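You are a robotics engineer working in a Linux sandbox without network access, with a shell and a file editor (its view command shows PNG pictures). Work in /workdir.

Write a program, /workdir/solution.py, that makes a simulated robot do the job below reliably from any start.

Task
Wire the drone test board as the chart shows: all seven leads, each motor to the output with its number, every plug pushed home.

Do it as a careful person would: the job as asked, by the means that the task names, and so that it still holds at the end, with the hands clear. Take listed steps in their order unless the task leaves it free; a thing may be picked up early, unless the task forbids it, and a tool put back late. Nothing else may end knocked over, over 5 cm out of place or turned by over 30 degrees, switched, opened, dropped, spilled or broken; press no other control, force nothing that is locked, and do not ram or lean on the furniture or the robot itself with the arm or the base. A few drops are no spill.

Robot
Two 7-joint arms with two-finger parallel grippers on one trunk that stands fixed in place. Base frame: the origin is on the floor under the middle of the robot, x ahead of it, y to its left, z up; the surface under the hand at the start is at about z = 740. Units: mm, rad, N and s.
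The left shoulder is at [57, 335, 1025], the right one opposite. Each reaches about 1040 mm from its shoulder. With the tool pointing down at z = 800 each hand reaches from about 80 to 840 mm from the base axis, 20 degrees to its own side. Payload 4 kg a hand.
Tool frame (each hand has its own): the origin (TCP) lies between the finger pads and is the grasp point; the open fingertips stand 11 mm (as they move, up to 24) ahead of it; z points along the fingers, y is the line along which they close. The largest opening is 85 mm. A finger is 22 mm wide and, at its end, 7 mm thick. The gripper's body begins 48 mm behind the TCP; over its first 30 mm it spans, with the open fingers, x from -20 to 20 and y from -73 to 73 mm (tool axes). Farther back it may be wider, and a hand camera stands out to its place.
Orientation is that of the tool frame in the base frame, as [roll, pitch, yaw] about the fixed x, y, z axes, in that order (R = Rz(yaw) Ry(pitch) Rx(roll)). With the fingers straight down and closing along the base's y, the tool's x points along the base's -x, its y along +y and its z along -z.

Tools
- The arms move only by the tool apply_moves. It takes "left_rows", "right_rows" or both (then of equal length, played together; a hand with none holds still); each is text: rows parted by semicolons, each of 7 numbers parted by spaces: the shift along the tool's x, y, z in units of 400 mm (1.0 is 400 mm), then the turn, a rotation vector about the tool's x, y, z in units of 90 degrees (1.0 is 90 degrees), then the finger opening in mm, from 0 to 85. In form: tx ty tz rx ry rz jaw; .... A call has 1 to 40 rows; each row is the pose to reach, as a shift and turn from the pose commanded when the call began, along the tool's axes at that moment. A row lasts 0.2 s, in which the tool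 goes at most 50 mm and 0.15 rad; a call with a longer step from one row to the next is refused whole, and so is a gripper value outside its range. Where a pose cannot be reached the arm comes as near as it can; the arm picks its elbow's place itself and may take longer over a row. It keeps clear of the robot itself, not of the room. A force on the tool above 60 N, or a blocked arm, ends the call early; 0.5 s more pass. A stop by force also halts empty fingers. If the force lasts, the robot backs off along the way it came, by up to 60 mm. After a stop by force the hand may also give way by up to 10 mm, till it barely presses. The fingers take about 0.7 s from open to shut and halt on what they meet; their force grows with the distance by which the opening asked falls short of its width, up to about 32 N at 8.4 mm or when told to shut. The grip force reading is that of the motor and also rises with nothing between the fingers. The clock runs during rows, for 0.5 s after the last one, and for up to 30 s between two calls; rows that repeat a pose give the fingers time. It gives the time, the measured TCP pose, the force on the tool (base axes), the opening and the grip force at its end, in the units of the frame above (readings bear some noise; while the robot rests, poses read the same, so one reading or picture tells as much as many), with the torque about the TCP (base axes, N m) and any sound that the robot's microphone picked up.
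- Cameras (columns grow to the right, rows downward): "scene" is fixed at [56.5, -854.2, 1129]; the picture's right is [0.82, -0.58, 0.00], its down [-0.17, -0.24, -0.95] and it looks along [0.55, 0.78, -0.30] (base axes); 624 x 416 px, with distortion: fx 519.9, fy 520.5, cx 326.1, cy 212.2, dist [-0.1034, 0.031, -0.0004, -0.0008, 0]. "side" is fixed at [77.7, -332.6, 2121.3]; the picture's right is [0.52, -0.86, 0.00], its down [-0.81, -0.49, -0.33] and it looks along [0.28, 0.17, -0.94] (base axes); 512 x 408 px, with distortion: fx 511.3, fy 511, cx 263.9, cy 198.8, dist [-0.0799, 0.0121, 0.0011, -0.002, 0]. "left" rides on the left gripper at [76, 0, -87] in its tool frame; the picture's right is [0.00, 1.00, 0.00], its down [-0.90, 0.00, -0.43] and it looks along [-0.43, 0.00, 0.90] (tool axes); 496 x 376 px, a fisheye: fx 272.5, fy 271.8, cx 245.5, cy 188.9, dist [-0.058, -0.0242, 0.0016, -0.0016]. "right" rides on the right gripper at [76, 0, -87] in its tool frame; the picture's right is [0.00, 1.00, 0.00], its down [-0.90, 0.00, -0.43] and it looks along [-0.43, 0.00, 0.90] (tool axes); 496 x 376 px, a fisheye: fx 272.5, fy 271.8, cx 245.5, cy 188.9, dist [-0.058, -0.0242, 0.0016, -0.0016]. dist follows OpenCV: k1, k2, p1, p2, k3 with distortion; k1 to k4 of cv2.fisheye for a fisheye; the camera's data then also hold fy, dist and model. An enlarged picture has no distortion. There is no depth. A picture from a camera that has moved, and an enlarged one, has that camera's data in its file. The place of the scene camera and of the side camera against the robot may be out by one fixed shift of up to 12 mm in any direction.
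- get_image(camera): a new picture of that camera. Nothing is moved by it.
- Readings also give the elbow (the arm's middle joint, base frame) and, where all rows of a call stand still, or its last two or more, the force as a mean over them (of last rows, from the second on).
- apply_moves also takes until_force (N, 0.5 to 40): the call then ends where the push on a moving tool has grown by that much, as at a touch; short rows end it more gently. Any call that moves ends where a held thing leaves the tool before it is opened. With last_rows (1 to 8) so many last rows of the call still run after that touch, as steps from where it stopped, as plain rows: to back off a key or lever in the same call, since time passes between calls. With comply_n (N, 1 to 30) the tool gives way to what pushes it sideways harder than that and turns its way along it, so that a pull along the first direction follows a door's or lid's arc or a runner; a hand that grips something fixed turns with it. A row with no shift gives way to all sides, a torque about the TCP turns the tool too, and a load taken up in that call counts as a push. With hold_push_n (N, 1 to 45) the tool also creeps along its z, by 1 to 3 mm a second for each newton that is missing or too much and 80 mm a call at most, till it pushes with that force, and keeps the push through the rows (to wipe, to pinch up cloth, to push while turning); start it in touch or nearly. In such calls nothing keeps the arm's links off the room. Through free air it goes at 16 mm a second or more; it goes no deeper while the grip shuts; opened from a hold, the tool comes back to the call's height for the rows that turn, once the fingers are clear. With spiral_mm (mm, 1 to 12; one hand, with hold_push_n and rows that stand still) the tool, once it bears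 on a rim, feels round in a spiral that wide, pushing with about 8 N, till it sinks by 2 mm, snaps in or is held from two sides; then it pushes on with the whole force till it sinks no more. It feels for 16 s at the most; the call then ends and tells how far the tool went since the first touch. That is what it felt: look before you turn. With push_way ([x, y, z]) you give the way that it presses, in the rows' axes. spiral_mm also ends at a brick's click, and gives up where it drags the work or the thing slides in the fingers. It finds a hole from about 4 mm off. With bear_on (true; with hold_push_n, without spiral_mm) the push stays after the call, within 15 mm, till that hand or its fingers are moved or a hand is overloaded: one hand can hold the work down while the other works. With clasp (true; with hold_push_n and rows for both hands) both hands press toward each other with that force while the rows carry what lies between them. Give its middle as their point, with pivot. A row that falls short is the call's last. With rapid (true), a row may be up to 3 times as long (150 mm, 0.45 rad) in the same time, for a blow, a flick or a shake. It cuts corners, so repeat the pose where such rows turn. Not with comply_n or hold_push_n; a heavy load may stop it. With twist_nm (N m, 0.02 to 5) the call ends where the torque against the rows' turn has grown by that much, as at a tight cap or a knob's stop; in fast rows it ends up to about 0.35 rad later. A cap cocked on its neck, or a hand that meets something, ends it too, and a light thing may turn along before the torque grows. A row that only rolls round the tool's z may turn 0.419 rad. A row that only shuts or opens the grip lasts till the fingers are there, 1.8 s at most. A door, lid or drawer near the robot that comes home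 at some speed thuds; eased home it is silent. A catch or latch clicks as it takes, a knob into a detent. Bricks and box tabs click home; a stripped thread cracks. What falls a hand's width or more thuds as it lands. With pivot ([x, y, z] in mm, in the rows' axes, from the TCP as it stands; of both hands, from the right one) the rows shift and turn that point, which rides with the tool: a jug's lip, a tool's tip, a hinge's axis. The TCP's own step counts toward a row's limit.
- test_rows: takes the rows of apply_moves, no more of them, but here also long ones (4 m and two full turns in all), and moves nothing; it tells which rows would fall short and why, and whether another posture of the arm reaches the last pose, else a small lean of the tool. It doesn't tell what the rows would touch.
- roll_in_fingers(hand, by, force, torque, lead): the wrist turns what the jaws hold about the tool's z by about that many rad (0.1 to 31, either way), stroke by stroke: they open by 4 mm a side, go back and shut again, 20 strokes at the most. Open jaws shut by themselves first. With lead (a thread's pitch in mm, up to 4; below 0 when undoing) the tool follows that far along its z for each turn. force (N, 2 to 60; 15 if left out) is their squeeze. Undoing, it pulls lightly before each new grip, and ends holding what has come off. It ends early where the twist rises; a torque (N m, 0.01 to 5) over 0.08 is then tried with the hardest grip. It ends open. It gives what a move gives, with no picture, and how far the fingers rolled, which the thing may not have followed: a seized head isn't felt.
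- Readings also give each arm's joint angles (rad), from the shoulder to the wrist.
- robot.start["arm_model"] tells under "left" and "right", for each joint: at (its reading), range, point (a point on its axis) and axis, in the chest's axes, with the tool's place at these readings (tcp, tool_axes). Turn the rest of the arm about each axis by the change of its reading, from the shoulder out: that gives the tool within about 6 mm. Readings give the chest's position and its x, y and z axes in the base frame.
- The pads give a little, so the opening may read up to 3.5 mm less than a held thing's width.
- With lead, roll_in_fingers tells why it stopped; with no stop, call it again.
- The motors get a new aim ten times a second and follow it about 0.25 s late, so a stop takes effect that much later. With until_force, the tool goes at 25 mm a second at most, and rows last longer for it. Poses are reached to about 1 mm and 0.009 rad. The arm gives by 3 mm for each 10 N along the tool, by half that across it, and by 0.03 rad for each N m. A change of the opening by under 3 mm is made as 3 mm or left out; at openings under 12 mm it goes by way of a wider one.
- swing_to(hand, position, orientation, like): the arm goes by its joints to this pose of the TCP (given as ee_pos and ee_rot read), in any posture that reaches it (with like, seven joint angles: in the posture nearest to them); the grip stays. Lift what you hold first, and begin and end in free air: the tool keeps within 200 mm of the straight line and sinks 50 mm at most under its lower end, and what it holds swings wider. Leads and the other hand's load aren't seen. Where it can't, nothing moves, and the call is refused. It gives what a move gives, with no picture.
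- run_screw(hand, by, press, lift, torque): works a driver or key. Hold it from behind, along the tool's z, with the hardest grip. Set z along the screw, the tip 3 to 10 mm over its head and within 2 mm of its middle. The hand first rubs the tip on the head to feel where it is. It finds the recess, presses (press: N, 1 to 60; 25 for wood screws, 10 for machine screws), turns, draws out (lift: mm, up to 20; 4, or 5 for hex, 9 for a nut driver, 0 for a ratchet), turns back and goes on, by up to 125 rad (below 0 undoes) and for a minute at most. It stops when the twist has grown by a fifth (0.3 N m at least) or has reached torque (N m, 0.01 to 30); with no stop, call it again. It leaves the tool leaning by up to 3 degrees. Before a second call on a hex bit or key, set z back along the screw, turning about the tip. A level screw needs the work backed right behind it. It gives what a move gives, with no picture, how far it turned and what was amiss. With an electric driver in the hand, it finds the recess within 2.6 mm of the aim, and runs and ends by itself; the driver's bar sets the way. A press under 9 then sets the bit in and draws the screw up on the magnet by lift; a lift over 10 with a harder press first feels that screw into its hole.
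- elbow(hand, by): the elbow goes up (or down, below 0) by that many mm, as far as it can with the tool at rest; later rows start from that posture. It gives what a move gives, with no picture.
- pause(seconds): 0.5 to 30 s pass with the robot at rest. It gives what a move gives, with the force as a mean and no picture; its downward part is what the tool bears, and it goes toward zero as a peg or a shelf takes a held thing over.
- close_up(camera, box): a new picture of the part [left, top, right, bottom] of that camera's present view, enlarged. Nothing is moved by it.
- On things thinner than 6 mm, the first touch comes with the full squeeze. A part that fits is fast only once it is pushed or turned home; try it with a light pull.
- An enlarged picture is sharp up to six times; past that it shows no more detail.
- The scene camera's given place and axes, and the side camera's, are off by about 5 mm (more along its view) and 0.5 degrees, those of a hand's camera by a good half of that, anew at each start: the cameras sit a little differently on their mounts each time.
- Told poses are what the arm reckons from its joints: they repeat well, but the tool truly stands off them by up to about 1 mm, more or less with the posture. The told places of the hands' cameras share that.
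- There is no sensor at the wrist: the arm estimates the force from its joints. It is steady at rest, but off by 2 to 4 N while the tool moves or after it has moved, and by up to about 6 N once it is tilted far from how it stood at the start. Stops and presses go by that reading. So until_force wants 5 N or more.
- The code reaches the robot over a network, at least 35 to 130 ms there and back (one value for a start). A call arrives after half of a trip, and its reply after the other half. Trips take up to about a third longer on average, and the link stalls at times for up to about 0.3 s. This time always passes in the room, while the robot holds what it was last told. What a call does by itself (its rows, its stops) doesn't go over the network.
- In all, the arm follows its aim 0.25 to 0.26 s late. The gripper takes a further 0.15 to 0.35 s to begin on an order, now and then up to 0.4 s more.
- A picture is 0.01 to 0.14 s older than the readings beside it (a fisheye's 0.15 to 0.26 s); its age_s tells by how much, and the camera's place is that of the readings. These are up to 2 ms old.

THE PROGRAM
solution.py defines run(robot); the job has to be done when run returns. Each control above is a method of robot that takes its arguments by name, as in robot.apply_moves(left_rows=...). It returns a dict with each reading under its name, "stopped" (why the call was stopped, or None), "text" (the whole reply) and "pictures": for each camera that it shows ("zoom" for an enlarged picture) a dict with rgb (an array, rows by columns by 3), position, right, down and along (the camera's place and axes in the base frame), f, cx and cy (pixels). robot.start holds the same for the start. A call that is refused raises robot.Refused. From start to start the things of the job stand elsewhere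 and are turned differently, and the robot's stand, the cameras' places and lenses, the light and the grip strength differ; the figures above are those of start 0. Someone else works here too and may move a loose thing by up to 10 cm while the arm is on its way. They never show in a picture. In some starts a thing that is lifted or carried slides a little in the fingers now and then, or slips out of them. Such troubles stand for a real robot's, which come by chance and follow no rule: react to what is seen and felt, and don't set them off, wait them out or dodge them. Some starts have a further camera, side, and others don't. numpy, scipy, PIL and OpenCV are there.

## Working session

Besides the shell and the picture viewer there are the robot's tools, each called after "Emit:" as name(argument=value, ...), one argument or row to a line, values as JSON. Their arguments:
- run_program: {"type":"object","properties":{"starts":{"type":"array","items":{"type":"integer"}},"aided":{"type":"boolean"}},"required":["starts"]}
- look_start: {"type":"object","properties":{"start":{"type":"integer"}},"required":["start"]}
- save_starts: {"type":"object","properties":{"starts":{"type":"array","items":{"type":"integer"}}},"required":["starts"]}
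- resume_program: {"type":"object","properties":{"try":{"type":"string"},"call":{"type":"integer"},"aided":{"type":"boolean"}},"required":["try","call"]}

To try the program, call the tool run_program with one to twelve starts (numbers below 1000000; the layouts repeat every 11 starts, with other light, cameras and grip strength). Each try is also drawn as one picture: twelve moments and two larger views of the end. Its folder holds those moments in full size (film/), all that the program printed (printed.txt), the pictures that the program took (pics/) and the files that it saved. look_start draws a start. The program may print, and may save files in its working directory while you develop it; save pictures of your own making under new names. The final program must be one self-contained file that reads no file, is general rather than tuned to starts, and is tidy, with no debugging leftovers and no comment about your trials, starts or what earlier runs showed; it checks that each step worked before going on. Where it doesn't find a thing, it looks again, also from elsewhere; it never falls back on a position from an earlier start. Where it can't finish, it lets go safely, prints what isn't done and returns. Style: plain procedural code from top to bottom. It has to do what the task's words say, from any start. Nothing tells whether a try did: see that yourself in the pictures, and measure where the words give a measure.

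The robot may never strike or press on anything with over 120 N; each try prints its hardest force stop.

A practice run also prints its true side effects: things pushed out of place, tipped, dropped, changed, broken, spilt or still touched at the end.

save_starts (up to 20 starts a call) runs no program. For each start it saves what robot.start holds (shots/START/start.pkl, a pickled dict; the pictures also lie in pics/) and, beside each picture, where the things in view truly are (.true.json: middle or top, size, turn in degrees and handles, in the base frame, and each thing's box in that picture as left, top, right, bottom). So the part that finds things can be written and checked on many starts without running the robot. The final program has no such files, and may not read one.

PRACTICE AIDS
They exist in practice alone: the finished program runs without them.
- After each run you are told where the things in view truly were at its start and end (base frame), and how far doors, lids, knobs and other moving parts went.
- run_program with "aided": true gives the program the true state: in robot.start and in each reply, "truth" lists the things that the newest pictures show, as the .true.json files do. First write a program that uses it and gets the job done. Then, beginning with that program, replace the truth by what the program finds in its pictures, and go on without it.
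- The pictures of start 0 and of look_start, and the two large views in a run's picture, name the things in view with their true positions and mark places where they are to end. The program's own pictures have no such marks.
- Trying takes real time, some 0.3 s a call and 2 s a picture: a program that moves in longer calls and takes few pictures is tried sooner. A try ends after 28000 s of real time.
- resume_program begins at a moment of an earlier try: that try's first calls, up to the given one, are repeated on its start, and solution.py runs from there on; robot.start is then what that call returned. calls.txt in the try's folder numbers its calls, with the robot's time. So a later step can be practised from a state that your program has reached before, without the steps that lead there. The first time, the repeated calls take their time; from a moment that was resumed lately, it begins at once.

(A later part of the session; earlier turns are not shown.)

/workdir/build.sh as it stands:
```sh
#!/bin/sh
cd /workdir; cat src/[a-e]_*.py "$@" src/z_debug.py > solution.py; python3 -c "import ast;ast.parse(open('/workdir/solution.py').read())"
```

```bash
cd /workdir && sed -n 1,350p src/e_task.py
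```

```text
# ---------------------------------------------------------------- taking a lead up
# A plug is pushed in from the plugging grip: the fingers on its narrow sides, the tool leaning by LEAN
# from its axis so that the cable passes the gripper and the camera sees the pins. A lying plug can't
# be gripped so; a hanging one can. So one hand lifts the lead and the hands take turns at its hanging end.
# A hand's grip is None, "flat" (as taken from the table), "good" (the plugging grip) or "poor" (slid).

LEAN = 32.0
PLUGGING_GRIP = inverse(frame([0, 0, -19], turn(Y, -LEAN)) @ frame([0, 0, -13]))
FINGER_REACH = 23.0
STRIP_X = 445.0
STANDBY = 140.0
OVER_LEADS = 190.0
TWISTS = (-45.0, 70.0)


def on_board(rig, points):
    return np.all(abs(carry(inverse(rig.board), points)[..., :2]) < BOARD_HALF, axis=-1)


def above(rig, hand, place, height):
    """The upright pose over a place at this height above the table, or the nearest that the arm reaches."""
    return within_reach(hand, frame([*place[:2], rig.table + height], DOWN))


def times_near(places, place):
    return sum(np.linalg.norm(place - other) < 16 for other in places)


def lying_plugs(rig, hand, on_edge):
    """What may be plugs of the wanted kind on the table under a hand's camera, as (merit, place) pairs."""
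    view = look(rig, hand)
    poses = [lying(rig.lead, view["pose"][:3, 3] + 80 * X, rig.table, a, on_edge) for a in range(0, 360, 12)]
    found = [(score, middle(plug)) for score, plug in search_plug(view, rig.lead, poses, Z, 300, 0.8, cable=22, count=10)]
    note(rig, "survey", view, found=[(round(s, 2), *np.round(p[:2]).tolist()) for s, p in found if s > 0.15])
    eye = view["pose"][:3, 3]
    return [(score - 0.25 * ramp(place[0], 560, 700) - 0.1 * times_near(rig.visited, place), place)
            for score, place in found if score > 0.2 and not any(
                on_board(rig, place + (eye - place) * height / (eye[2] - rig.table)) for height in (0, 30, 60))]


def crowding(rig, view, spot, width):
    """How much lies where the open fingers go to both sides of a spot: 0 for bare table. The board counts
    most, and so does a spot at which the fingers have missed before."""
    along, across, side = np.meshgrid(np.arange(-13, 14.0), np.arange(5, 15.0) + width / 2, (-1, 1))
    points = carry(spot, np.stack([along, side * across, 0 * along], axis=-1)).reshape(-1, 2, 3)
    bare = colour_maps(sample(view["rgb"], project(view, points)), table_tints(view["rgb"]))["table"] > 0.3
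    tried = sum(np.exp(-np.sum((inverse(spot) @ grasp)[:2, 3] ** 2 / [150, 25])) for grasp in rig.missed)
    return 2 * np.mean(~bare) + 10 * np.mean(on_board(rig, points)) + tried


def examine_lying(rig, place):
    """Looks at a place from close by with the nearer hand: the plug that lies there and how to grip it, or None."""
    kind, hand = rig.lead, "left" if place[1] > rig.board[1, 3] else "right"
    rig.visited.append(place)
    rig.jaw[hand] = 35
    move(rig, {hand: [above(rig, hand, place, 225)], OTHER[hand]: [rest_pose(OTHER[hand])]}, settle=0)
    move(rig, {hand: [above(rig, hand, place, 105)]}, settle=2)
    view = look(rig, hand, place, 60)
    fits = []
    for on_edge in (False, True):
        poses = [lying(kind, place, rig.table, a, on_edge) for a in range(0, 360, 10)]
        (score, rough), = search_plug(view, kind, poses, Z, 20, 1.6, cable=16, count=1)
        spread = [4, 1, 4, 5, 10, 5] if on_edge else [1, 4, 4, 10, 5, 5]
        for start in (spun(rough, a) for a in (-6, 0, 6) if score > 0.15):
            plug, share = fit_plug([view], kind, start, start, spread, (3, 2, 1.2, 0.6, 0.4))
            fits.append((share + 0.5 * score - 0.1 * on_edge, on_edge, plug))
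    merit, on_edge, plug = max(fits, key=lambda fit: fit[0], default=(0, False, None))
    note(rig, "lying", view, kind, plug, merits=np.array([f[0] for f in fits]), edge=on_edge, band=fits and band_side(view, plug))
    if merit < 0.55 or on_board(rig, middle(plug)):
        return None
    width = PLUGS[kind]["body"][0 if on_edge else 1]
    centre = frame([*middle(plug)[:2], rig.table + 8], turn(Z, heading(plug[:3, 2]) - 180) @ DOWN)
    crowded = {(x, y): crowding(rig, view, centre @ frame([x, y, 0]), width) for x in range(-16, 21, 4) for y in (-4, 0, 4)}
    x, y = min(crowded, key=lambda shift: crowded[shift] + (shift[0] / 32) ** 2 + (shift[1] / 14) ** 2)
    note(rig, "room", crowded=crowded[x, y], shift=(x, y))
    grasp = centre @ frame([x, y, 8 - FINGER_REACH - (2 if crowded[x, y] < 0.05 else 5.2)])
    if apart(within_reach(hand, grasp), grasp)[0] > 0:
        return None
    handy = kind != "red" or on_edge or band_side(view, plug) < 0
    misses = sum(apart(grasp, other)[0] < 40 for other in rig.missed)
    return SimpleNamespace(hand=hand, grasp=grasp, width=width, doubt=2 * (misses // 3) + (not handy))


def find_lead(rig):
    """A plug of the wanted kind on the table: if possible one that the fingers have not kept missing and,
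    of a red lead, the end whose band suits the hand-over."""
    seen, doubtful = [], []
    for hand in HANDS:
        take_posture(rig, hand)
        set_elbow(rig, hand, 78)
    for on_edge in (False, True):
        for x, y in ((505, 310), (440, 140), (600, 340), (450, 470)):
            rig.jaw.update(left=85, right=85)
            move(rig, {hand: [frame([x, SIDE[hand] * y, 965], DOWN)] for hand in HANDS})
            found = [pair for hand in HANDS for pair in lying_plugs(rig, hand, on_edge)]
            for _, place in sorted(found, key=lambda pair: -pair[0]):
                if times_near(seen, place):
                    continue
                seen.append(place)
                plug = examine_lying(rig, place)
                if plug and not plug.doubt:
                    return plug
                doubtful += [(plug.doubt, place)] if plug else []
                move(rig, {hand: [above(rig, hand, tool(rig, hand)[:3, 3], 225)] for hand in HANDS}, settle=0)
        plug = doubtful and examine_lying(rig, min(doubtful, key=lambda pair: pair[0])[1])
        if plug:
            return plug
    rig.stuck += 3
    raise Trouble(f"no {rig.lead} lead is to be seen")


def pick_up(rig):
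    """Finds a lead on the table and lifts it by one plug."""
    plug = find_lead(rig)
    hand, grasp = plug.hand, plug.grasp
    rig.jaw[hand] = plug.width + 12
    wrist = np.degrees(joints(rig, hand)[6])
    roll = np.degrees(rotvec(tool(rig, hand)[:3, :3].T @ grasp[:3, :3])[2])
    roll = SIDE[hand] * (wrap(wrist + SIDE[hand] * roll) - wrist)
    halfway = rolled(frame([*grasp[:2, 3], tool(rig, hand)[2, 3] - 20], tool(rig, hand)[:3, :3]), roll)[0]
    move(rig, {hand: [within_reach(hand, halfway), shifted(grasp, 40 * Z), shifted(grasp, 16 * Z)]})
    move(rig, {hand: [grasp]}, step=8, until_force=8)
    if tool(rig, hand)[2, 3] > rig.table + FINGER_REACH + 7.5 or not 8 < set_jaw(rig, hand, 0) < PLUGS[rig.lead]["body"][1] + 5:
        rig.missed.append(grasp)
        raise Trouble("the fingers missed the lying plug")
    rig.grip[hand] = "flat"
    along_cable = -grasp[:3, 0] * [1, 1, 0]
    move(rig, {hand: [within_reach(hand, shifted(grasp, rise * Z + run * along_cable))
                      for rise, run in ((40, 0), (170, 60), (325, 70))]}, step=35, settle=0)
    bring_round(rig, hand)


def bring_round(rig, hand):
    """Carries a lifted lead round the board's corner, turning its hanging end toward the other hand."""
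    corner = [STRIP_X + 5, SIDE[hand] * 390, rig.table + 350]
    if abs(wrap(heading(-tool(rig, hand)[:3, 0]))) > 45:
        move(rig, {hand: [frame(corner, tool(rig, hand)[:3, :3])]}, settle=0)
        set_elbow(rig, hand, 80)
        unwind(rig, hand)
        move(rig, {hand: [frame(corner, DOWN)]}, settle=0)
        set_elbow(rig, hand, 80)
    move(rig, {hand: [frame(corner, facing(hand))]}, settle=0)


# ---------------------------------------------------------------- handing it over

def facing(hand):
    """The axes of a hanging plug that this hand can take from its own side."""
    return turn(Z, -SIDE[hand] * 90) @ DOWN


def grip_width(rig, hand):
    return PLUGS[rig.kind[hand]]["body"][1]


def hanging_place(rig, hand):
    """Where this hand takes the plug that hangs from the other."""
    return np.array([STRIP_X, SIDE[hand] * 30, rig.table + (90 if rig.grip[OTHER[hand]] == "flat" else 170)])


def upturned(hand, tilt, bearing, roll):
    """A plugging grip whose plug points upward but for a tilt toward a bearing, counted from the plug that hangs from it."""
    way = turn(Z, -SIDE[hand] * bearing) @ X
    axes = turn(np.cross(Z, way), tilt) @ turn(Z, SIDE[hand] * roll)
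    return grasp_pose(plug_at(0.9 * tilt * way + (288 - tilt ** 2 / 150) * Z, axes))


def passage(rig, hand):
    """The pose through which a hand turns its plug up or down without straightening its wrist."""
    return shifted(upturned(hand, 85, 15, 100), [STRIP_X, -SIDE[hand] * 30, rig.table + 90])


def showing_pose(rig, hand, twist=0.0):
    """Where a hand holds its plug so that the lead's other plug hangs in front of the board, twisted so far."""
    place = frame(hanging_place(rig, OTHER[hand]), turn(Z, -SIDE[hand] * twist))
    if rig.grip[hand] == "flat":
        return place @ frame([0, SIDE[hand] * 100, 255], facing(hand))
    return shifted(place @ upturned(hand, 25, 28, 90), 12 * X)


def points_down(rig, hand):
    return tool(rig, hand)[2, 2] < -0.4


def grasp_pose(plug, back=0.0, lean=LEAN):
    """The tool's pose that has a plug in the plugging grip, or stands so far back from that."""
    return plug @ frame([0, 0, -19], turn(Y, -lean)) @ frame([0, 0, -13 - back])


def approach(rig, hand, pose):
    """Turns an empty hand round the hanging plug to a pose, in stages, with its elbow set anew before each."""
    start = tool(rig, hand)
    stages = int(apart(start, pose)[1] // 32) + 1
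    for stage in range(1, stages + 1):
        if joints(rig, hand)[5] > 0:
            raise Trouble(f"the {hand} wrist has turned over")
        set_elbow(rig, hand, 88)
        move(rig, {hand: [between(start, pose, stage / stages)]}, settle=2 * (stage == stages))


def hanging_spots(view, kind, expected):
    """What may be the hanging plug in a view, as (score, pose) pairs; it is looked for at several distances."""
    way = unit(view["pose"][:3, 3] - middle(expected))
    return [found for nearer in (-20, 20, 60, 100) for found in search_plug(
        view, kind, leaning(shifted(expected, nearer * way), (0, 25, 50), (0, 60, 120)), Z, 105 - nearer / 3, 1.0, 8, 3)]


def watch_hanging(rig, hand, expected):
    """Waits till the hanging plug has stopped swinging; gives a view of it and the spots where it may be."""
    seconds = 6.0
    for _ in range(6):
        wait(rig, seconds)
        views = []
        for _ in range(3):
            views.append(look(rig, hand, middle(expected), 100))
            time.sleep(0.2)
        spots = hanging_spots(views[0], rig.kind[hand], expected)
        score, rough = max(spots, key=lambda spot: spot[0])
        places = [middle(search_plug(view, rig.kind[hand], [rough], Z, 40, 1.4, cable=8)[0][1]) for view in views]
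        swing = np.linalg.norm(np.ptp(places, axis=0))
        note(rig, "hanging", views[0], rig.kind[hand], rough, swing=swing, score=score)
        if swing < 2.5:
            return views[2], spots
        seconds = float(np.clip(3 * np.log(swing / 1.5), 2, 8))
    raise Trouble("the hanging plug does not come to rest")


def locate_hanging(rig, hand, expected):
    """The pose of the hanging plug from views from two sides, and these views."""
    first, spots = watch_hanging(rig, hand, expected)
    approach(rig, hand, grasp_pose(spun(expected, SIDE[hand] * 28), STANDBY))
    second = look(rig, hand, middle(expected), 100)
    matches = []
    for score, plug in hanging_spots(second, rig.kind[hand], expected):
        for first_score, first_plug in spots:
            place, miss = crossing([first, second], [middle(first_plug), middle(plug)])
            doubt = (miss / 5) ** 2 + sum(np.sum((place - middle(p)) ** 2) for p in (first_plug, plug)) / 70 ** 2
            if place[2] > rig.table + 60 and np.linalg.norm(place - middle(expected)) < 130:
                matches.append((score * first_score * np.exp(-doubt), place))
    tried = []
    for merit, place in sorted(matches, key=lambda match: -match[0]):
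        if merit < 0.005 or len(tried) == 3 or times_near(tried, place):
            continue
        tried.append(place)
        note(rig, "wide", second, merit=merit, place=place)
        upright, views = plug_at(place, expected[:3, :3]), [first, look(rig, hand, place, 45)]
        plug, share = plug_in_views(views, rig.kind[hand], upright, (0,))
        if share < 0.75:
            plug, share = plug_in_views(views, rig.kind[hand], upright, (0, 16, 32, 48, 64, 80))
        note(rig, "second", views[1], rig.kind[hand], plug, share=share)
        if share > 0.5:
            break
    else:
        note(rig, "unseen", second)
        raise Trouble("the hanging plug is not to be made out")
    band = sum(band_side(view, plug) for view in views)
    backwards = band < 0 if rig.kind[hand] == "red" else abs(wrap(turned_away(hand, plug) + 5)) > 90
    return plug @ frame([0, 0, 0], turn(Z, 180 * backwards)), views


def turned_away(hand, plug):
    """By how many degrees a hanging plug is turned from facing a hand toward facing the robot."""
    return SIDE[hand] * wrap(heading(plug[:3, 1]) - heading(facing(hand)[:, 1]))


def plug_in_hand(rig, hand, view):
    """Measures anew how a hand holds its plug, which may have slid between the pads."""
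    at = view["told"] @ inverse(rig.seat[hand])
    rough = search_held(view, rig.kind[hand], at @ rig.held[hand])
    plug, share = fit_plug([view], rig.kind[hand], rough, rough, [0.15, 0.7, 1, 0.5, 0.15, 0.3], (1, 0.7, 0.5, 0.4), held=True)
    note(rig, "held", view, rig.kind[hand], plug, share=share, moved=inverse(at @ rig.held[hand]) @ plug, grip=inverse(at @ PLUGGING_GRIP) @ plug)
    rig.held[hand] = inverse(at) @ plug
    slide = (inverse(PLUGGING_GRIP) @ rig.held[hand])[2, 3]
    rig.grip[hand] = "good" if share > 0.25 and -3.5 < slide < 8 else "poor"


def check_held(rig, hand):
    plug_in_hand(rig, hand, look(rig, hand, middle(tool(rig, hand) @ rig.held[hand]), 30))


def straighten(rig, hand, plug):
    """Takes hold of a plug that hangs askew from a bend in its cable, bends the taut cable the other way and lets go."""
    upright = turn(Z, -SIDE[hand] * 10) @ facing(hand)
    x, y, z = upright.T @ plug[:3, 2]
    ahead, aside = kink = np.degrees([np.arctan2(-x, z), np.arcsin(y)])
    over_ahead, over_aside = unit(kink) * min(12 + 0.8 * np.linalg.norm(kink), 38)
    lean = np.clip(48 + 0.6 * ahead, 28, 65)
    grasp = frame(middle(plug), upright @ turn(X, -np.clip(0.6 * aside, -25, 25)) @ turn(Y, -lean)) @ frame([0, 0, -13])
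    root = frame(13 * Z - 21 * turn(Y, lean - ahead) @ Z)
    slant = max(lean - ahead - over_ahead, 18)
    axes = upright @ turn(X, 0.5 * over_aside) @ turn(Y, -np.clip(slant, 25, 60))
    way = axes @ turn(Y, slant) @ turn(X, -over_aside) @ Z
    bent = frame(middle(plug) + 251 * Z + 225 * way, axes) @ inverse(root)
    straight = frame(middle(plug) + 21 * Z, upright @ turn(Y, -min(lean - ahead, 60))) @ inverse(root)
    rig.jaw[hand] = 60
    approach(rig, hand, grasp @ frame([0, 0, -70]))
    set_elbow(rig, hand)
    move(rig, {hand: [grasp]}, step=25)
    if set_jaw(rig, hand, 0) < 2:
        raise Trouble("the fingers missed the hanging plug")
    move(rig, {hand: [bent]}, step=20)
    move(rig, {hand: [shifted(bent, 30 * way)]}, step=2.5, until_force=5)
    move(rig, {hand: [bent, straight]}, step=20)
    set_jaw(rig, hand, 85)
    move(rig, {hand: [straight @ frame([0, 0, -100])]}, settle=0)
    set_elbow(rig, hand)


def take_hanging(rig, hand):
    """This hand takes the plug that hangs from the other hand, in the plugging grip."""
    holder = OTHER[hand]
    held_across = is_across(rig.kind[holder]) and rig.grip[holder] != "flat"
    twist = TWISTS[1] if is_across(rig.kind[hand]) else TWISTS[0] if held_across else 0
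    expected = spun(plug_at(hanging_place(rig, hand), facing(hand)), SIDE[hand] * (-14, 8, -30)[rig.stuck % 3])
    rig.jaw[hand] = 85
    for _ in range(6):
        move(rig, {holder: [showing_pose(rig, holder, twist)], hand: [grasp_pose(expected, STANDBY)]}, step=35, ease=5)
        plug, views = locate_hanging(rig, hand, expected)
        away = turned_away(hand, plug)
        ahead, aside = np.degrees(np.arcsin(-plug[2, :2]))
        note(rig, "pose", away=away, ahead=ahead, aside=aside)
        if not -35 < away < 50 and plug[2, 2] < -0.8:
            untwisted = wrap(away - twist) if rig.lead == "red" else (away - twist + 95) % 180 - 95
            wanted = np.clip(untwisted, -10, 25) - untwisted
            twist = np.clip(wanted, *TWISTS)
            if abs(wanted - twist) > 22:
                rig.stuck += 3
                raise Trouble("the hanging plug faces the wrong way")
        elif -21 < ahead < 28 and abs(aside) < 22:
            break
        else:
            straighten(rig, hand, plug)
    else:
        raise Trouble("the hanging plug does not come to hang straight")
    rig.jaw[hand] = 60
    lean = LEAN + np.clip(ahead, -11, 22) - ahead
    approach(rig, hand, grasp_pose(plug, 55, lean))
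    views.append(look(rig, hand, middle(plug), 34))
    plug, share = fit_plug(views, rig.kind[hand], plug, plug, [2, 2, 2, 2, 2, 6])
    note(rig, "closer", views[2], rig.kind[hand], plug, share=share)
    if share < 0.42:
        raise Trouble("the hanging plug's pose is not to be made out")
    move(rig, {hand: [grasp_pose(plug, 25, lean), grasp_pose(plug, 0, lean)]}, step=20)
    grip = inverse(tool(rig, hand)) @ plug
    if abs(set_jaw(rig, hand, 0) - grip_width(rig, hand)) > 1.2:
        raise Trouble("the fingers missed the hanging plug")
    rig.held[hand] = plug_at(middle(grip) * [1, 0, 1], turn(Y, np.degrees(np.arctan2(grip[0, 2], grip[2, 2]))))
    check_held(rig, hand)
    turn_down(rig, holder)
```

```bash
cd /workdir && sed -n 350,700p src/e_task.py; ./build.sh
```

```text
    turn_down(rig, holder)


def turn_down(rig, hand):
    """If this hand holds its plug upward, turns it down again, while the other hand follows with the other plug."""
    if not points_down(rig, hand):
        other = OTHER[hand]
        goal = side_by_side(rig, other)[0]
        move(rig, {hand: [shifted(showing_pose(rig, hand), -20 * Z)], other: [shifted(between(tool(rig, other), goal, 0.5), 20 * Z)]},
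             settle=0)
        set_elbow(rig, hand, 82)
        move(rig, {hand: [passage(rig, hand), side_by_side(rig, hand)[0]], other: [goal, goal]}, settle=0)


def let_hang(rig, hand):
    """This hand lets its plug go, slanting down, while the other hand takes over holding the lead up."""
    holder = OTHER[hand]
    set_elbow(rig, holder, 97)
    midway = passage(rig, holder)
    lowering = [frame([STRIP_X + 5, SIDE[hand] * y, rig.table + z], facing(hand) @ turn(Y, -lean))
                for y, z, lean in ((170, 225, 0), (150, 185, 25), (95, 205, 45))]
    move(rig, {holder: [shifted(between(tool(rig, holder), midway, 0.5), 20 * X), midway, showing_pose(rig, holder)],
               hand: lowering})
    set_jaw(rig, hand, 60)
    rig.grip[hand] = None
    move(rig, {hand: [lowering[-1] @ frame([0, 0, -70])]}, settle=0)


def put_down(rig, hand):
    """Lays the lead that hangs from this hand out beside the board, trailing it away from the table's edge."""
    if not points_down(rig, hand):
        move(rig, {hand: [showing_pose(rig, hand), passage(rig, hand), in_front(rig, hand)]}, step=30, settle=0)
    lane = frame([450, rig.board[1, 3] + SIDE[hand] * 370, rig.table], turn(Z, SIDE[hand] * 10))
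    path = [within_reach(hand, lane @ frame([run, 0, height], turn(Z, 180) @ DOWN))
            for run, height in ((100, 340), (110, 280), (190, 230), (250, 140), (270, 45))]
    corner = frame([STRIP_X + 40, SIDE[hand] * 300, rig.table + 345], facing(hand))
    move(rig, {hand: [corner, between(corner, path[0], 0.5), path[0]]}, step=25, ease=5)
    wait(rig, 8)
    with suppress(Trouble):
        move(rig, {hand: path[1:]}, step=20)
    withdraw(rig, hand)


# ---------------------------------------------------------------- plugging in

def over(rig, hand, socket, height):
    """The tool's pose that holds its plug straight over a socket, the tip that high above it."""
    return shifted(socket, (PLUGS[rig.kind[hand]]["nose"] + height) * Z) @ inverse(rig.held[hand])


def side_by_side(rig, hand):
    """The poses through which a hand goes from the hand-over till it stands beside the other, its plug turned as its socket."""
    swing = 0 if is_across(rig.kind[hand]) else SIDE[hand] * 90
    return [grasp_pose(frame([x, SIDE[hand] * 88, rig.table + z], turn(Z, share * swing) @ facing(hand)))
            for x, z, share in ((460, 170, 0), (475, 210, 0.5), (510, 240, 1))]


def press(rig, hand, socket):
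    """Pushes the held plug straight into a socket, step by step, and eases off. Tells whether it snapped, and the gap left."""
    def tip():
        return carry(tool(rig, hand) @ rig.held[hand], [0, 0, PLUGS[rig.kind[hand]]["nose"]])

    def go(goal):
        play(rig, {hand: aim}, {hand: [between(aim, goal, 0.5), goal]})
        return tool(rig, hand) if rig.reading["stopped"] else goal

    move(rig, {hand: [over(rig, hand, socket, 1.5)]}, step=5)
    aim, idle, felt = tool(rig, hand), force(rig, hand), False
    note(rig, "above", tip=tip() - socket[:3, 3])
    shift = (socket[:3, 3] - tip()) * [0.5, 0.5, 1] - 8 * Z
    snaps = rig.sounds.count("snap")
    for _ in range(18):
        tilt = rotvec(socket[:3, :3] @ (tool(rig, hand) @ rig.held[hand])[:3, :3].T)
        lever = carry(aim @ rig.held[hand], [0, 0, PLUGS[rig.kind[hand]]["nose"]])
        aim = go(frame(lever + shift, Rotation.from_rotvec(0.6 * np.clip(tilt, -0.03, 0.03)).as_matrix()) @ frame(-lever) @ aim)
        push = force(rig, hand) - idle
        note(rig, "push", tip=tip() - socket[:3, 3], force=push, tilt=np.degrees(tilt))
        if rig.sounds.count("snap") > snaps or push[2] > 38 or rig.reading["stopped"]:
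            break
        if push[2] > 9 and tip()[2] > socket[2, 3] - 3.2 and not felt:
            play(rig, {hand: aim}, {hand: [aim] * 3}, hold_push_n=12, spiral_mm=4,
                 push_way=[float(v) for v in aim[:3, :3].T @ -Z])
            aim, felt, push = tool(rig, hand), True, force(rig, hand) - idle
            note(rig, "spiral", tip=tip() - socket[:3, 3], force=push)
        shift = 0.2 * push * [1, 1, 0] - 4.5 * Z
    go(tool(rig, hand))
    note(rig, "eased", tip=tip() - socket[:3, 3], force=force(rig, hand) - idle, grip=rig.reading[hand + "_finger_force"])
    return rig.sounds.count("snap") > snaps, (tool(rig, hand) @ rig.held[hand])[2, 3] - socket[2, 3]


def pull_out(rig, hand):
    """Draws the held plug straight out of its socket."""
    pops = rig.sounds.count("pop")
    move(rig, {hand: [shifted(tool(rig, hand), 50 * Z)]}, step=5)
    rig.pops += min(rig.sounds.count("pop") - pops, 1)


def push_in(rig, hand):
    """Pushes the plug that this hand holds over its socket home, lets it go and draws back."""
    name = rig.socket[hand]
    set_elbow(rig, hand, 80)
    for lean in (0, 4, -4):
        socket = socket_pose(rig.board, name)
        move(rig, {hand: [over(rig, hand, socket, 12)]}, step=25, settle=2)
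        view = look(rig, hand, socket[:3, 3] + 25 * Z, 40)
        plug_in_hand(rig, hand, view)
        if rig.grip[hand] != "good":
            raise Trouble("the plug has slid in the fingers")
        seen, share = board_in_view(view, rig.board, [name], np.array([0.65, 0.65, 0.7, 0.1, 0.1, 0.3]), (1.5, 1, 0.6, 0.4))
        note(rig, "socket", view, name, seen, share=share, off=socket_pose(seen, name)[:3, 3] - socket[:3, 3])
        if share > 0.6:
            socket = socket_pose(seen, name)
        snapped, gap = press(rig, hand, socket @ frame([0, 0, 0], turn(Y, lean)))
        if snapped and gap > 2.1 and rig.redone.count(name) < 2:
            rig.redone.append(name)
            pull_out(rig, hand)
            raise Trouble(f"something keeps the plug {gap:.0f} mm off {name}")
        if snapped:
            break
    else:
        move(rig, {hand: [over(rig, hand, socket_pose(rig.board, name), 12)]}, step=10)
        rig.grip[hand] = "poor"
        raise Trouble(f"the plug did not snap into {name}")
    rig.seated.add(name)
    rig.grip[hand] = None
    set_jaw(rig, hand, grip_width(rig, hand) + 14)
    at = tool(rig, hand)
    move(rig, {hand: [at @ frame([0, 0, -45]), shifted(at @ frame([0, 0, -130]), 50 * Z)]}, settle=0)
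    move(rig, {hand: [rest_pose(hand)]}, settle=0)
    note(rig, "seated " + name)


def plug_first(rig, hand):
    """Both hands carry the lead to the board; this one plugs its end in while the other waits at the side."""
    move(rig, {hand: side_by_side(rig, hand) for hand in HANDS})
    for each in HANDS:
        set_elbow(rig, each, 75)
        check_held(rig, each)
        if rig.grip[each] != "good":
            raise Trouble("a plug has slid in the fingers")
    waiter = OTHER[hand]
    socket = socket_pose(rig.board, rig.socket[hand])
    aside = frame(socket[:3, 3] + [-25, SIDE[waiter] * 170, 0], socket_pose(rig.board, rig.socket[waiter])[:3, :3])
    move(rig, {hand: [over(rig, hand, socket, OVER_LEADS)], waiter: [over(rig, waiter, aside, OVER_LEADS)]}, settle=0)
    move(rig, {hand: [over(rig, hand, socket, 45)], waiter: [over(rig, waiter, aside, 60)]}, settle=0)
    push_in(rig, hand)


def plug_second(rig, hand):
    """Lifts the lead's second plug over the leads that are in place, and plugs it in."""
    move(rig, {hand: [over(rig, hand, socket_pose(rig.board, rig.socket[hand]), 90)]}, settle=0)
    push_in(rig, hand)


def unplug(rig, hand):
    """Pulls this hand's plug out again in the plugging grip, so that the lead's other end can be taken up anew."""
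    name = rig.socket[hand]
    socket = socket_pose(rig.board, name)
    rig.held[hand] = PLUGGING_GRIP
    rig.jaw[hand] = grip_width(rig, hand) + 14
    move(rig, {hand: [shifted(grasp_pose(socket, 130), 50 * Z)]}, settle=0)
    set_elbow(rig, hand, 80)
    move(rig, {hand: [grasp_pose(socket, 45), grasp_pose(socket, 15)]}, step=25)
    move(rig, {hand: [grasp_pose(socket)]}, step=8, until_force=12)
    rig.held[hand] = inverse(tool(rig, hand)) @ socket
    if abs(set_jaw(rig, hand, 0) - grip_width(rig, hand)) > 1.5:
        if opening(rig, hand) < 2:
            rig.seated.discard(name)
        raise Trouble(f"the fingers missed the plug in {name}")
    rig.grip[hand] = "good"
    rig.seated.discard(name)
    pull_out(rig, hand)
    check_held(rig, hand)
    raise_lead(rig, hand)


def in_front(rig, hand):
    """Where a plugging grip holds a lead up in front of the board, plug down."""
    return grasp_pose(frame([STRIP_X + 20, SIDE[hand] * 40, rig.table + 330], facing(hand)))


def raise_lead(rig, hand):
    """Lifts the lead that hangs from a plugging grip clear of the board, brings it to the front and turns the plug up."""
    at = tool(rig, hand)
    if points_down(rig, hand):
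        set_elbow(rig, hand, 90)
        move(rig, {hand: [within_reach(hand, shifted(at, (rig.table + 400 - at[2, 3]) * Z)), in_front(rig, hand)]}, step=25, settle=0)
        set_elbow(rig, hand, 95)
    move(rig, {hand: [passage(rig, hand)] * int(at[2, 2] < 0.4) + [showing_pose(rig, hand)]}, step=25, settle=0)


# ---------------------------------------------------------------- the job

def holders(rig):
    """The hands that still hold something; a grip whose opening has changed counts as poor."""
    for hand in HANDS:
        if rig.grip[hand] and opening(rig, hand) < 2:
            rig.grip[hand] = None
        elif rig.grip[hand] == "good" and abs(opening(rig, hand) - grip_width(rig, hand)) > 1.5:
            rig.grip[hand] = "poor"
    return [hand for hand in HANDS if rig.grip[hand]]


def regroup(rig, pair):
    """After a mishap, brings the hands to where the next step can begin; if stuck, puts the lead down."""
    wait(rig, 1)
    holding = holders(rig)
    for hand in HANDS:
        if hand not in holding:
            withdraw(rig, hand)
    if len(holding) == 2:
        for hand in HANDS:
            turn_down(rig, hand)
        if tool(rig, holding[0])[0, 3] > 490 and tool(rig, holding[1])[0, 3] > 490:
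            move(rig, {hand: [shifted(tool(rig, hand), (rig.table + 275 - tool(rig, hand)[2, 3]) * Z),
                              *side_by_side(rig, hand)[::-1]] for hand in HANDS}, step=30)
        if rig.stuck >= 3:
            let_hang(rig, min(holding, key=lambda hand: rig.grip[hand] == "good"))
            regroup(rig, pair)
    elif holding and rig.seated & set(pair):
        hand, = holding
        move(rig, {hand: [shifted(tool(rig, hand), 30 * Z)]}, step=10)
        if rig.stuck >= 2 or rig.grip[hand] != "good":
            withdraw(rig, hand)
    elif holding:
        hand, = holding
        at = tool(rig, hand)
        if apart(at, showing_pose(rig, hand))[0] > 150 and rig.grip[hand] == "flat":
            move(rig, {hand: [within_reach(hand, shifted(at, (rig.table + 350 - at[2, 3]) * Z))]}, step=25, settle=0)
            bring_round(rig, hand)
        elif rig.grip[hand] != "flat":
            raise_lead(rig, hand)
        if rig.stuck >= 3:
            put_down(rig, hand)
            rig.stuck = 0


def next_step(rig, pair):
    """Does what comes next for a lead, by what the hands hold and what is plugged in."""
    holding = holders(rig)
    done = [hand for hand in HANDS if rig.socket[hand] in rig.seated]
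    unfit = [hand for hand in holding if rig.grip[hand] != "good"]
    if done and unfit:
        raise Trouble("the plug has slid in the fingers")
    if done and holding:
        plug_second(rig, holding[0])
    elif done:
        unplug(rig, done[0])
    elif not holding:
        pick_up(rig)
    elif len(holding) == 1:
        take_hanging(rig, OTHER[holding[0]])
    elif unfit:
        let_hang(rig, min(unfit, key=lambda hand: rig.grip[hand] != "flat"))
    else:
        plug_first(rig, next(hand for hand in HANDS if rig.socket[hand] == pair[0]))


def wire_lead(rig, pair):
    """Works at one connection till both plugs are home, or till too much has gone wrong."""
    second = "left" if SOCKETS[pair[1]][2] >= 0 else "right"
    rig.socket = {OTHER[second]: pair[0], second: pair[1]}
    rig.kind = {hand: SOCKETS[name][0] for hand, name in rig.socket.items()}
    rig.lead, rig.stuck, rig.visited, rig.missed = SOCKETS[pair[0]][0], 0, [], []
    mishaps, troubled = 0, False
    while mishaps < 14 and rig.stuck < 8 and pair in unfinished(rig):
        state = None
        try:
            if troubled:
                regroup(rig, pair)
            troubled, state = False, (holders(rig), len(rig.seated))
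            next_step(rig, pair)
            rig.stuck = 0
        except Trouble as trouble:
            print(f"{pair[0]} to {pair[1]}: {str(trouble).split(';')[0]}")
            note(rig, "TROUBLE " + str(trouble), grip=rig.grip, stuck=rig.stuck)
            mishaps, troubled = mishaps + 1, True
            rig.stuck = rig.stuck + 1 if state in (None, (holders(rig), len(rig.seated))) else 0
    if troubled:
        let_go(rig, pair)


def let_go(rig, pair):
    """Puts down whatever the hands hold and takes them clear."""
    rig.stuck = 3
    for _ in range(2):
        try:
            return regroup(rig, pair)
        except Trouble as trouble:
            print(f"while letting go: {trouble}")
    for hand in holders(rig):
        with suppress(Trouble):
            low = frame([STRIP_X + 30, tool(rig, hand)[1, 3], rig.table + 90], tool(rig, hand)[:3, :3])
            move(rig, {hand: [low]}, step=20, until_force=10)
        with suppress(Trouble):
            withdraw(rig, hand)


def loosest_plug(rig):
    """Looks at the plugs that were home from several sides; gives the socket in which a plug shows least."""
    shares = dict.fromkeys(rig.seated, 0.0)
    for hand in HANDS:
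        for axes in (DOWN @ turn(Y, -LEAN), facing(hand) @ turn(Y, -15), DOWN):
            with suppress(Trouble):
                move(rig, {hand: [aimed_at(rig, hand, carry(rig.board, [0, SIDE[hand] * 60, 20]), axes, 330)]}, settle=3)
                for name in (name for name in shares if SIDE[hand] * SOCKETS[name][2] >= 0):
                    socket = socket_pose(rig.board, name)
                    view = look(rig, hand, middle(socket), 40)
                    plug, share = fit_plug([view], SOCKETS[name][0], socket, socket, [0.7, 0.7, 0.5, 1, 1, 1], (1.5, 1, 0.8))
                    note(rig, "inspect", view, SOCKETS[name][0], plug, name=name, share=share)
                    shares[name] += share
        withdraw(rig, hand)
    return min(shares, key=shares.get)


def unfinished(rig):
    return [pair for pair in CHART if not rig.seated >= set(pair)]


def start_up(robot):
    rig = SimpleNamespace(robot=robot, reading=robot.start, sounds="", pops=0, seated=set(), redone=[], board=None, table=740.0,
                          jaw=dict.fromkeys(HANDS, 85), grip=dict.fromkeys(HANDS), held=dict.fromkeys(HANDS),
                          mount=dict.fromkeys(HANDS, np.eye(4)), lens={}, seat={})
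    for hand in HANDS:
        rig.lens[hand] = look(rig, hand)
        rig.seat[hand] = inverse(tool(rig, hand)) @ rig.lens[hand]["told"]
    return rig


def run(robot):
    rig = start_up(robot)
    for _ in range(3):
        try:
            for hand in HANDS:
                take_posture(rig, hand)
            measure_board(rig)
            break
        except Trouble as trouble:
            print(trouble)
    failures = dict.fromkeys(CHART, 0)
    for _ in range(2 * len(CHART) if rig.board is not None else 0):
        pair = min(unfinished(rig), key=failures.get, default=None)
        if pair is None or failures[pair] > 1:
            break
        wire_lead(rig, pair)
        failures[pair] += pair in unfinished(rig)
        while rig.seated and rig.sounds.count("pop") > rig.pops:
            rig.pops += 1
            rig.seated.discard(loosest_plug(rig))
    missing = [f"{a} to {b}" for a, b in unfinished(rig)]
    print("Not done: " + ", ".join(missing) if missing else "All seven leads are plugged in.")
```

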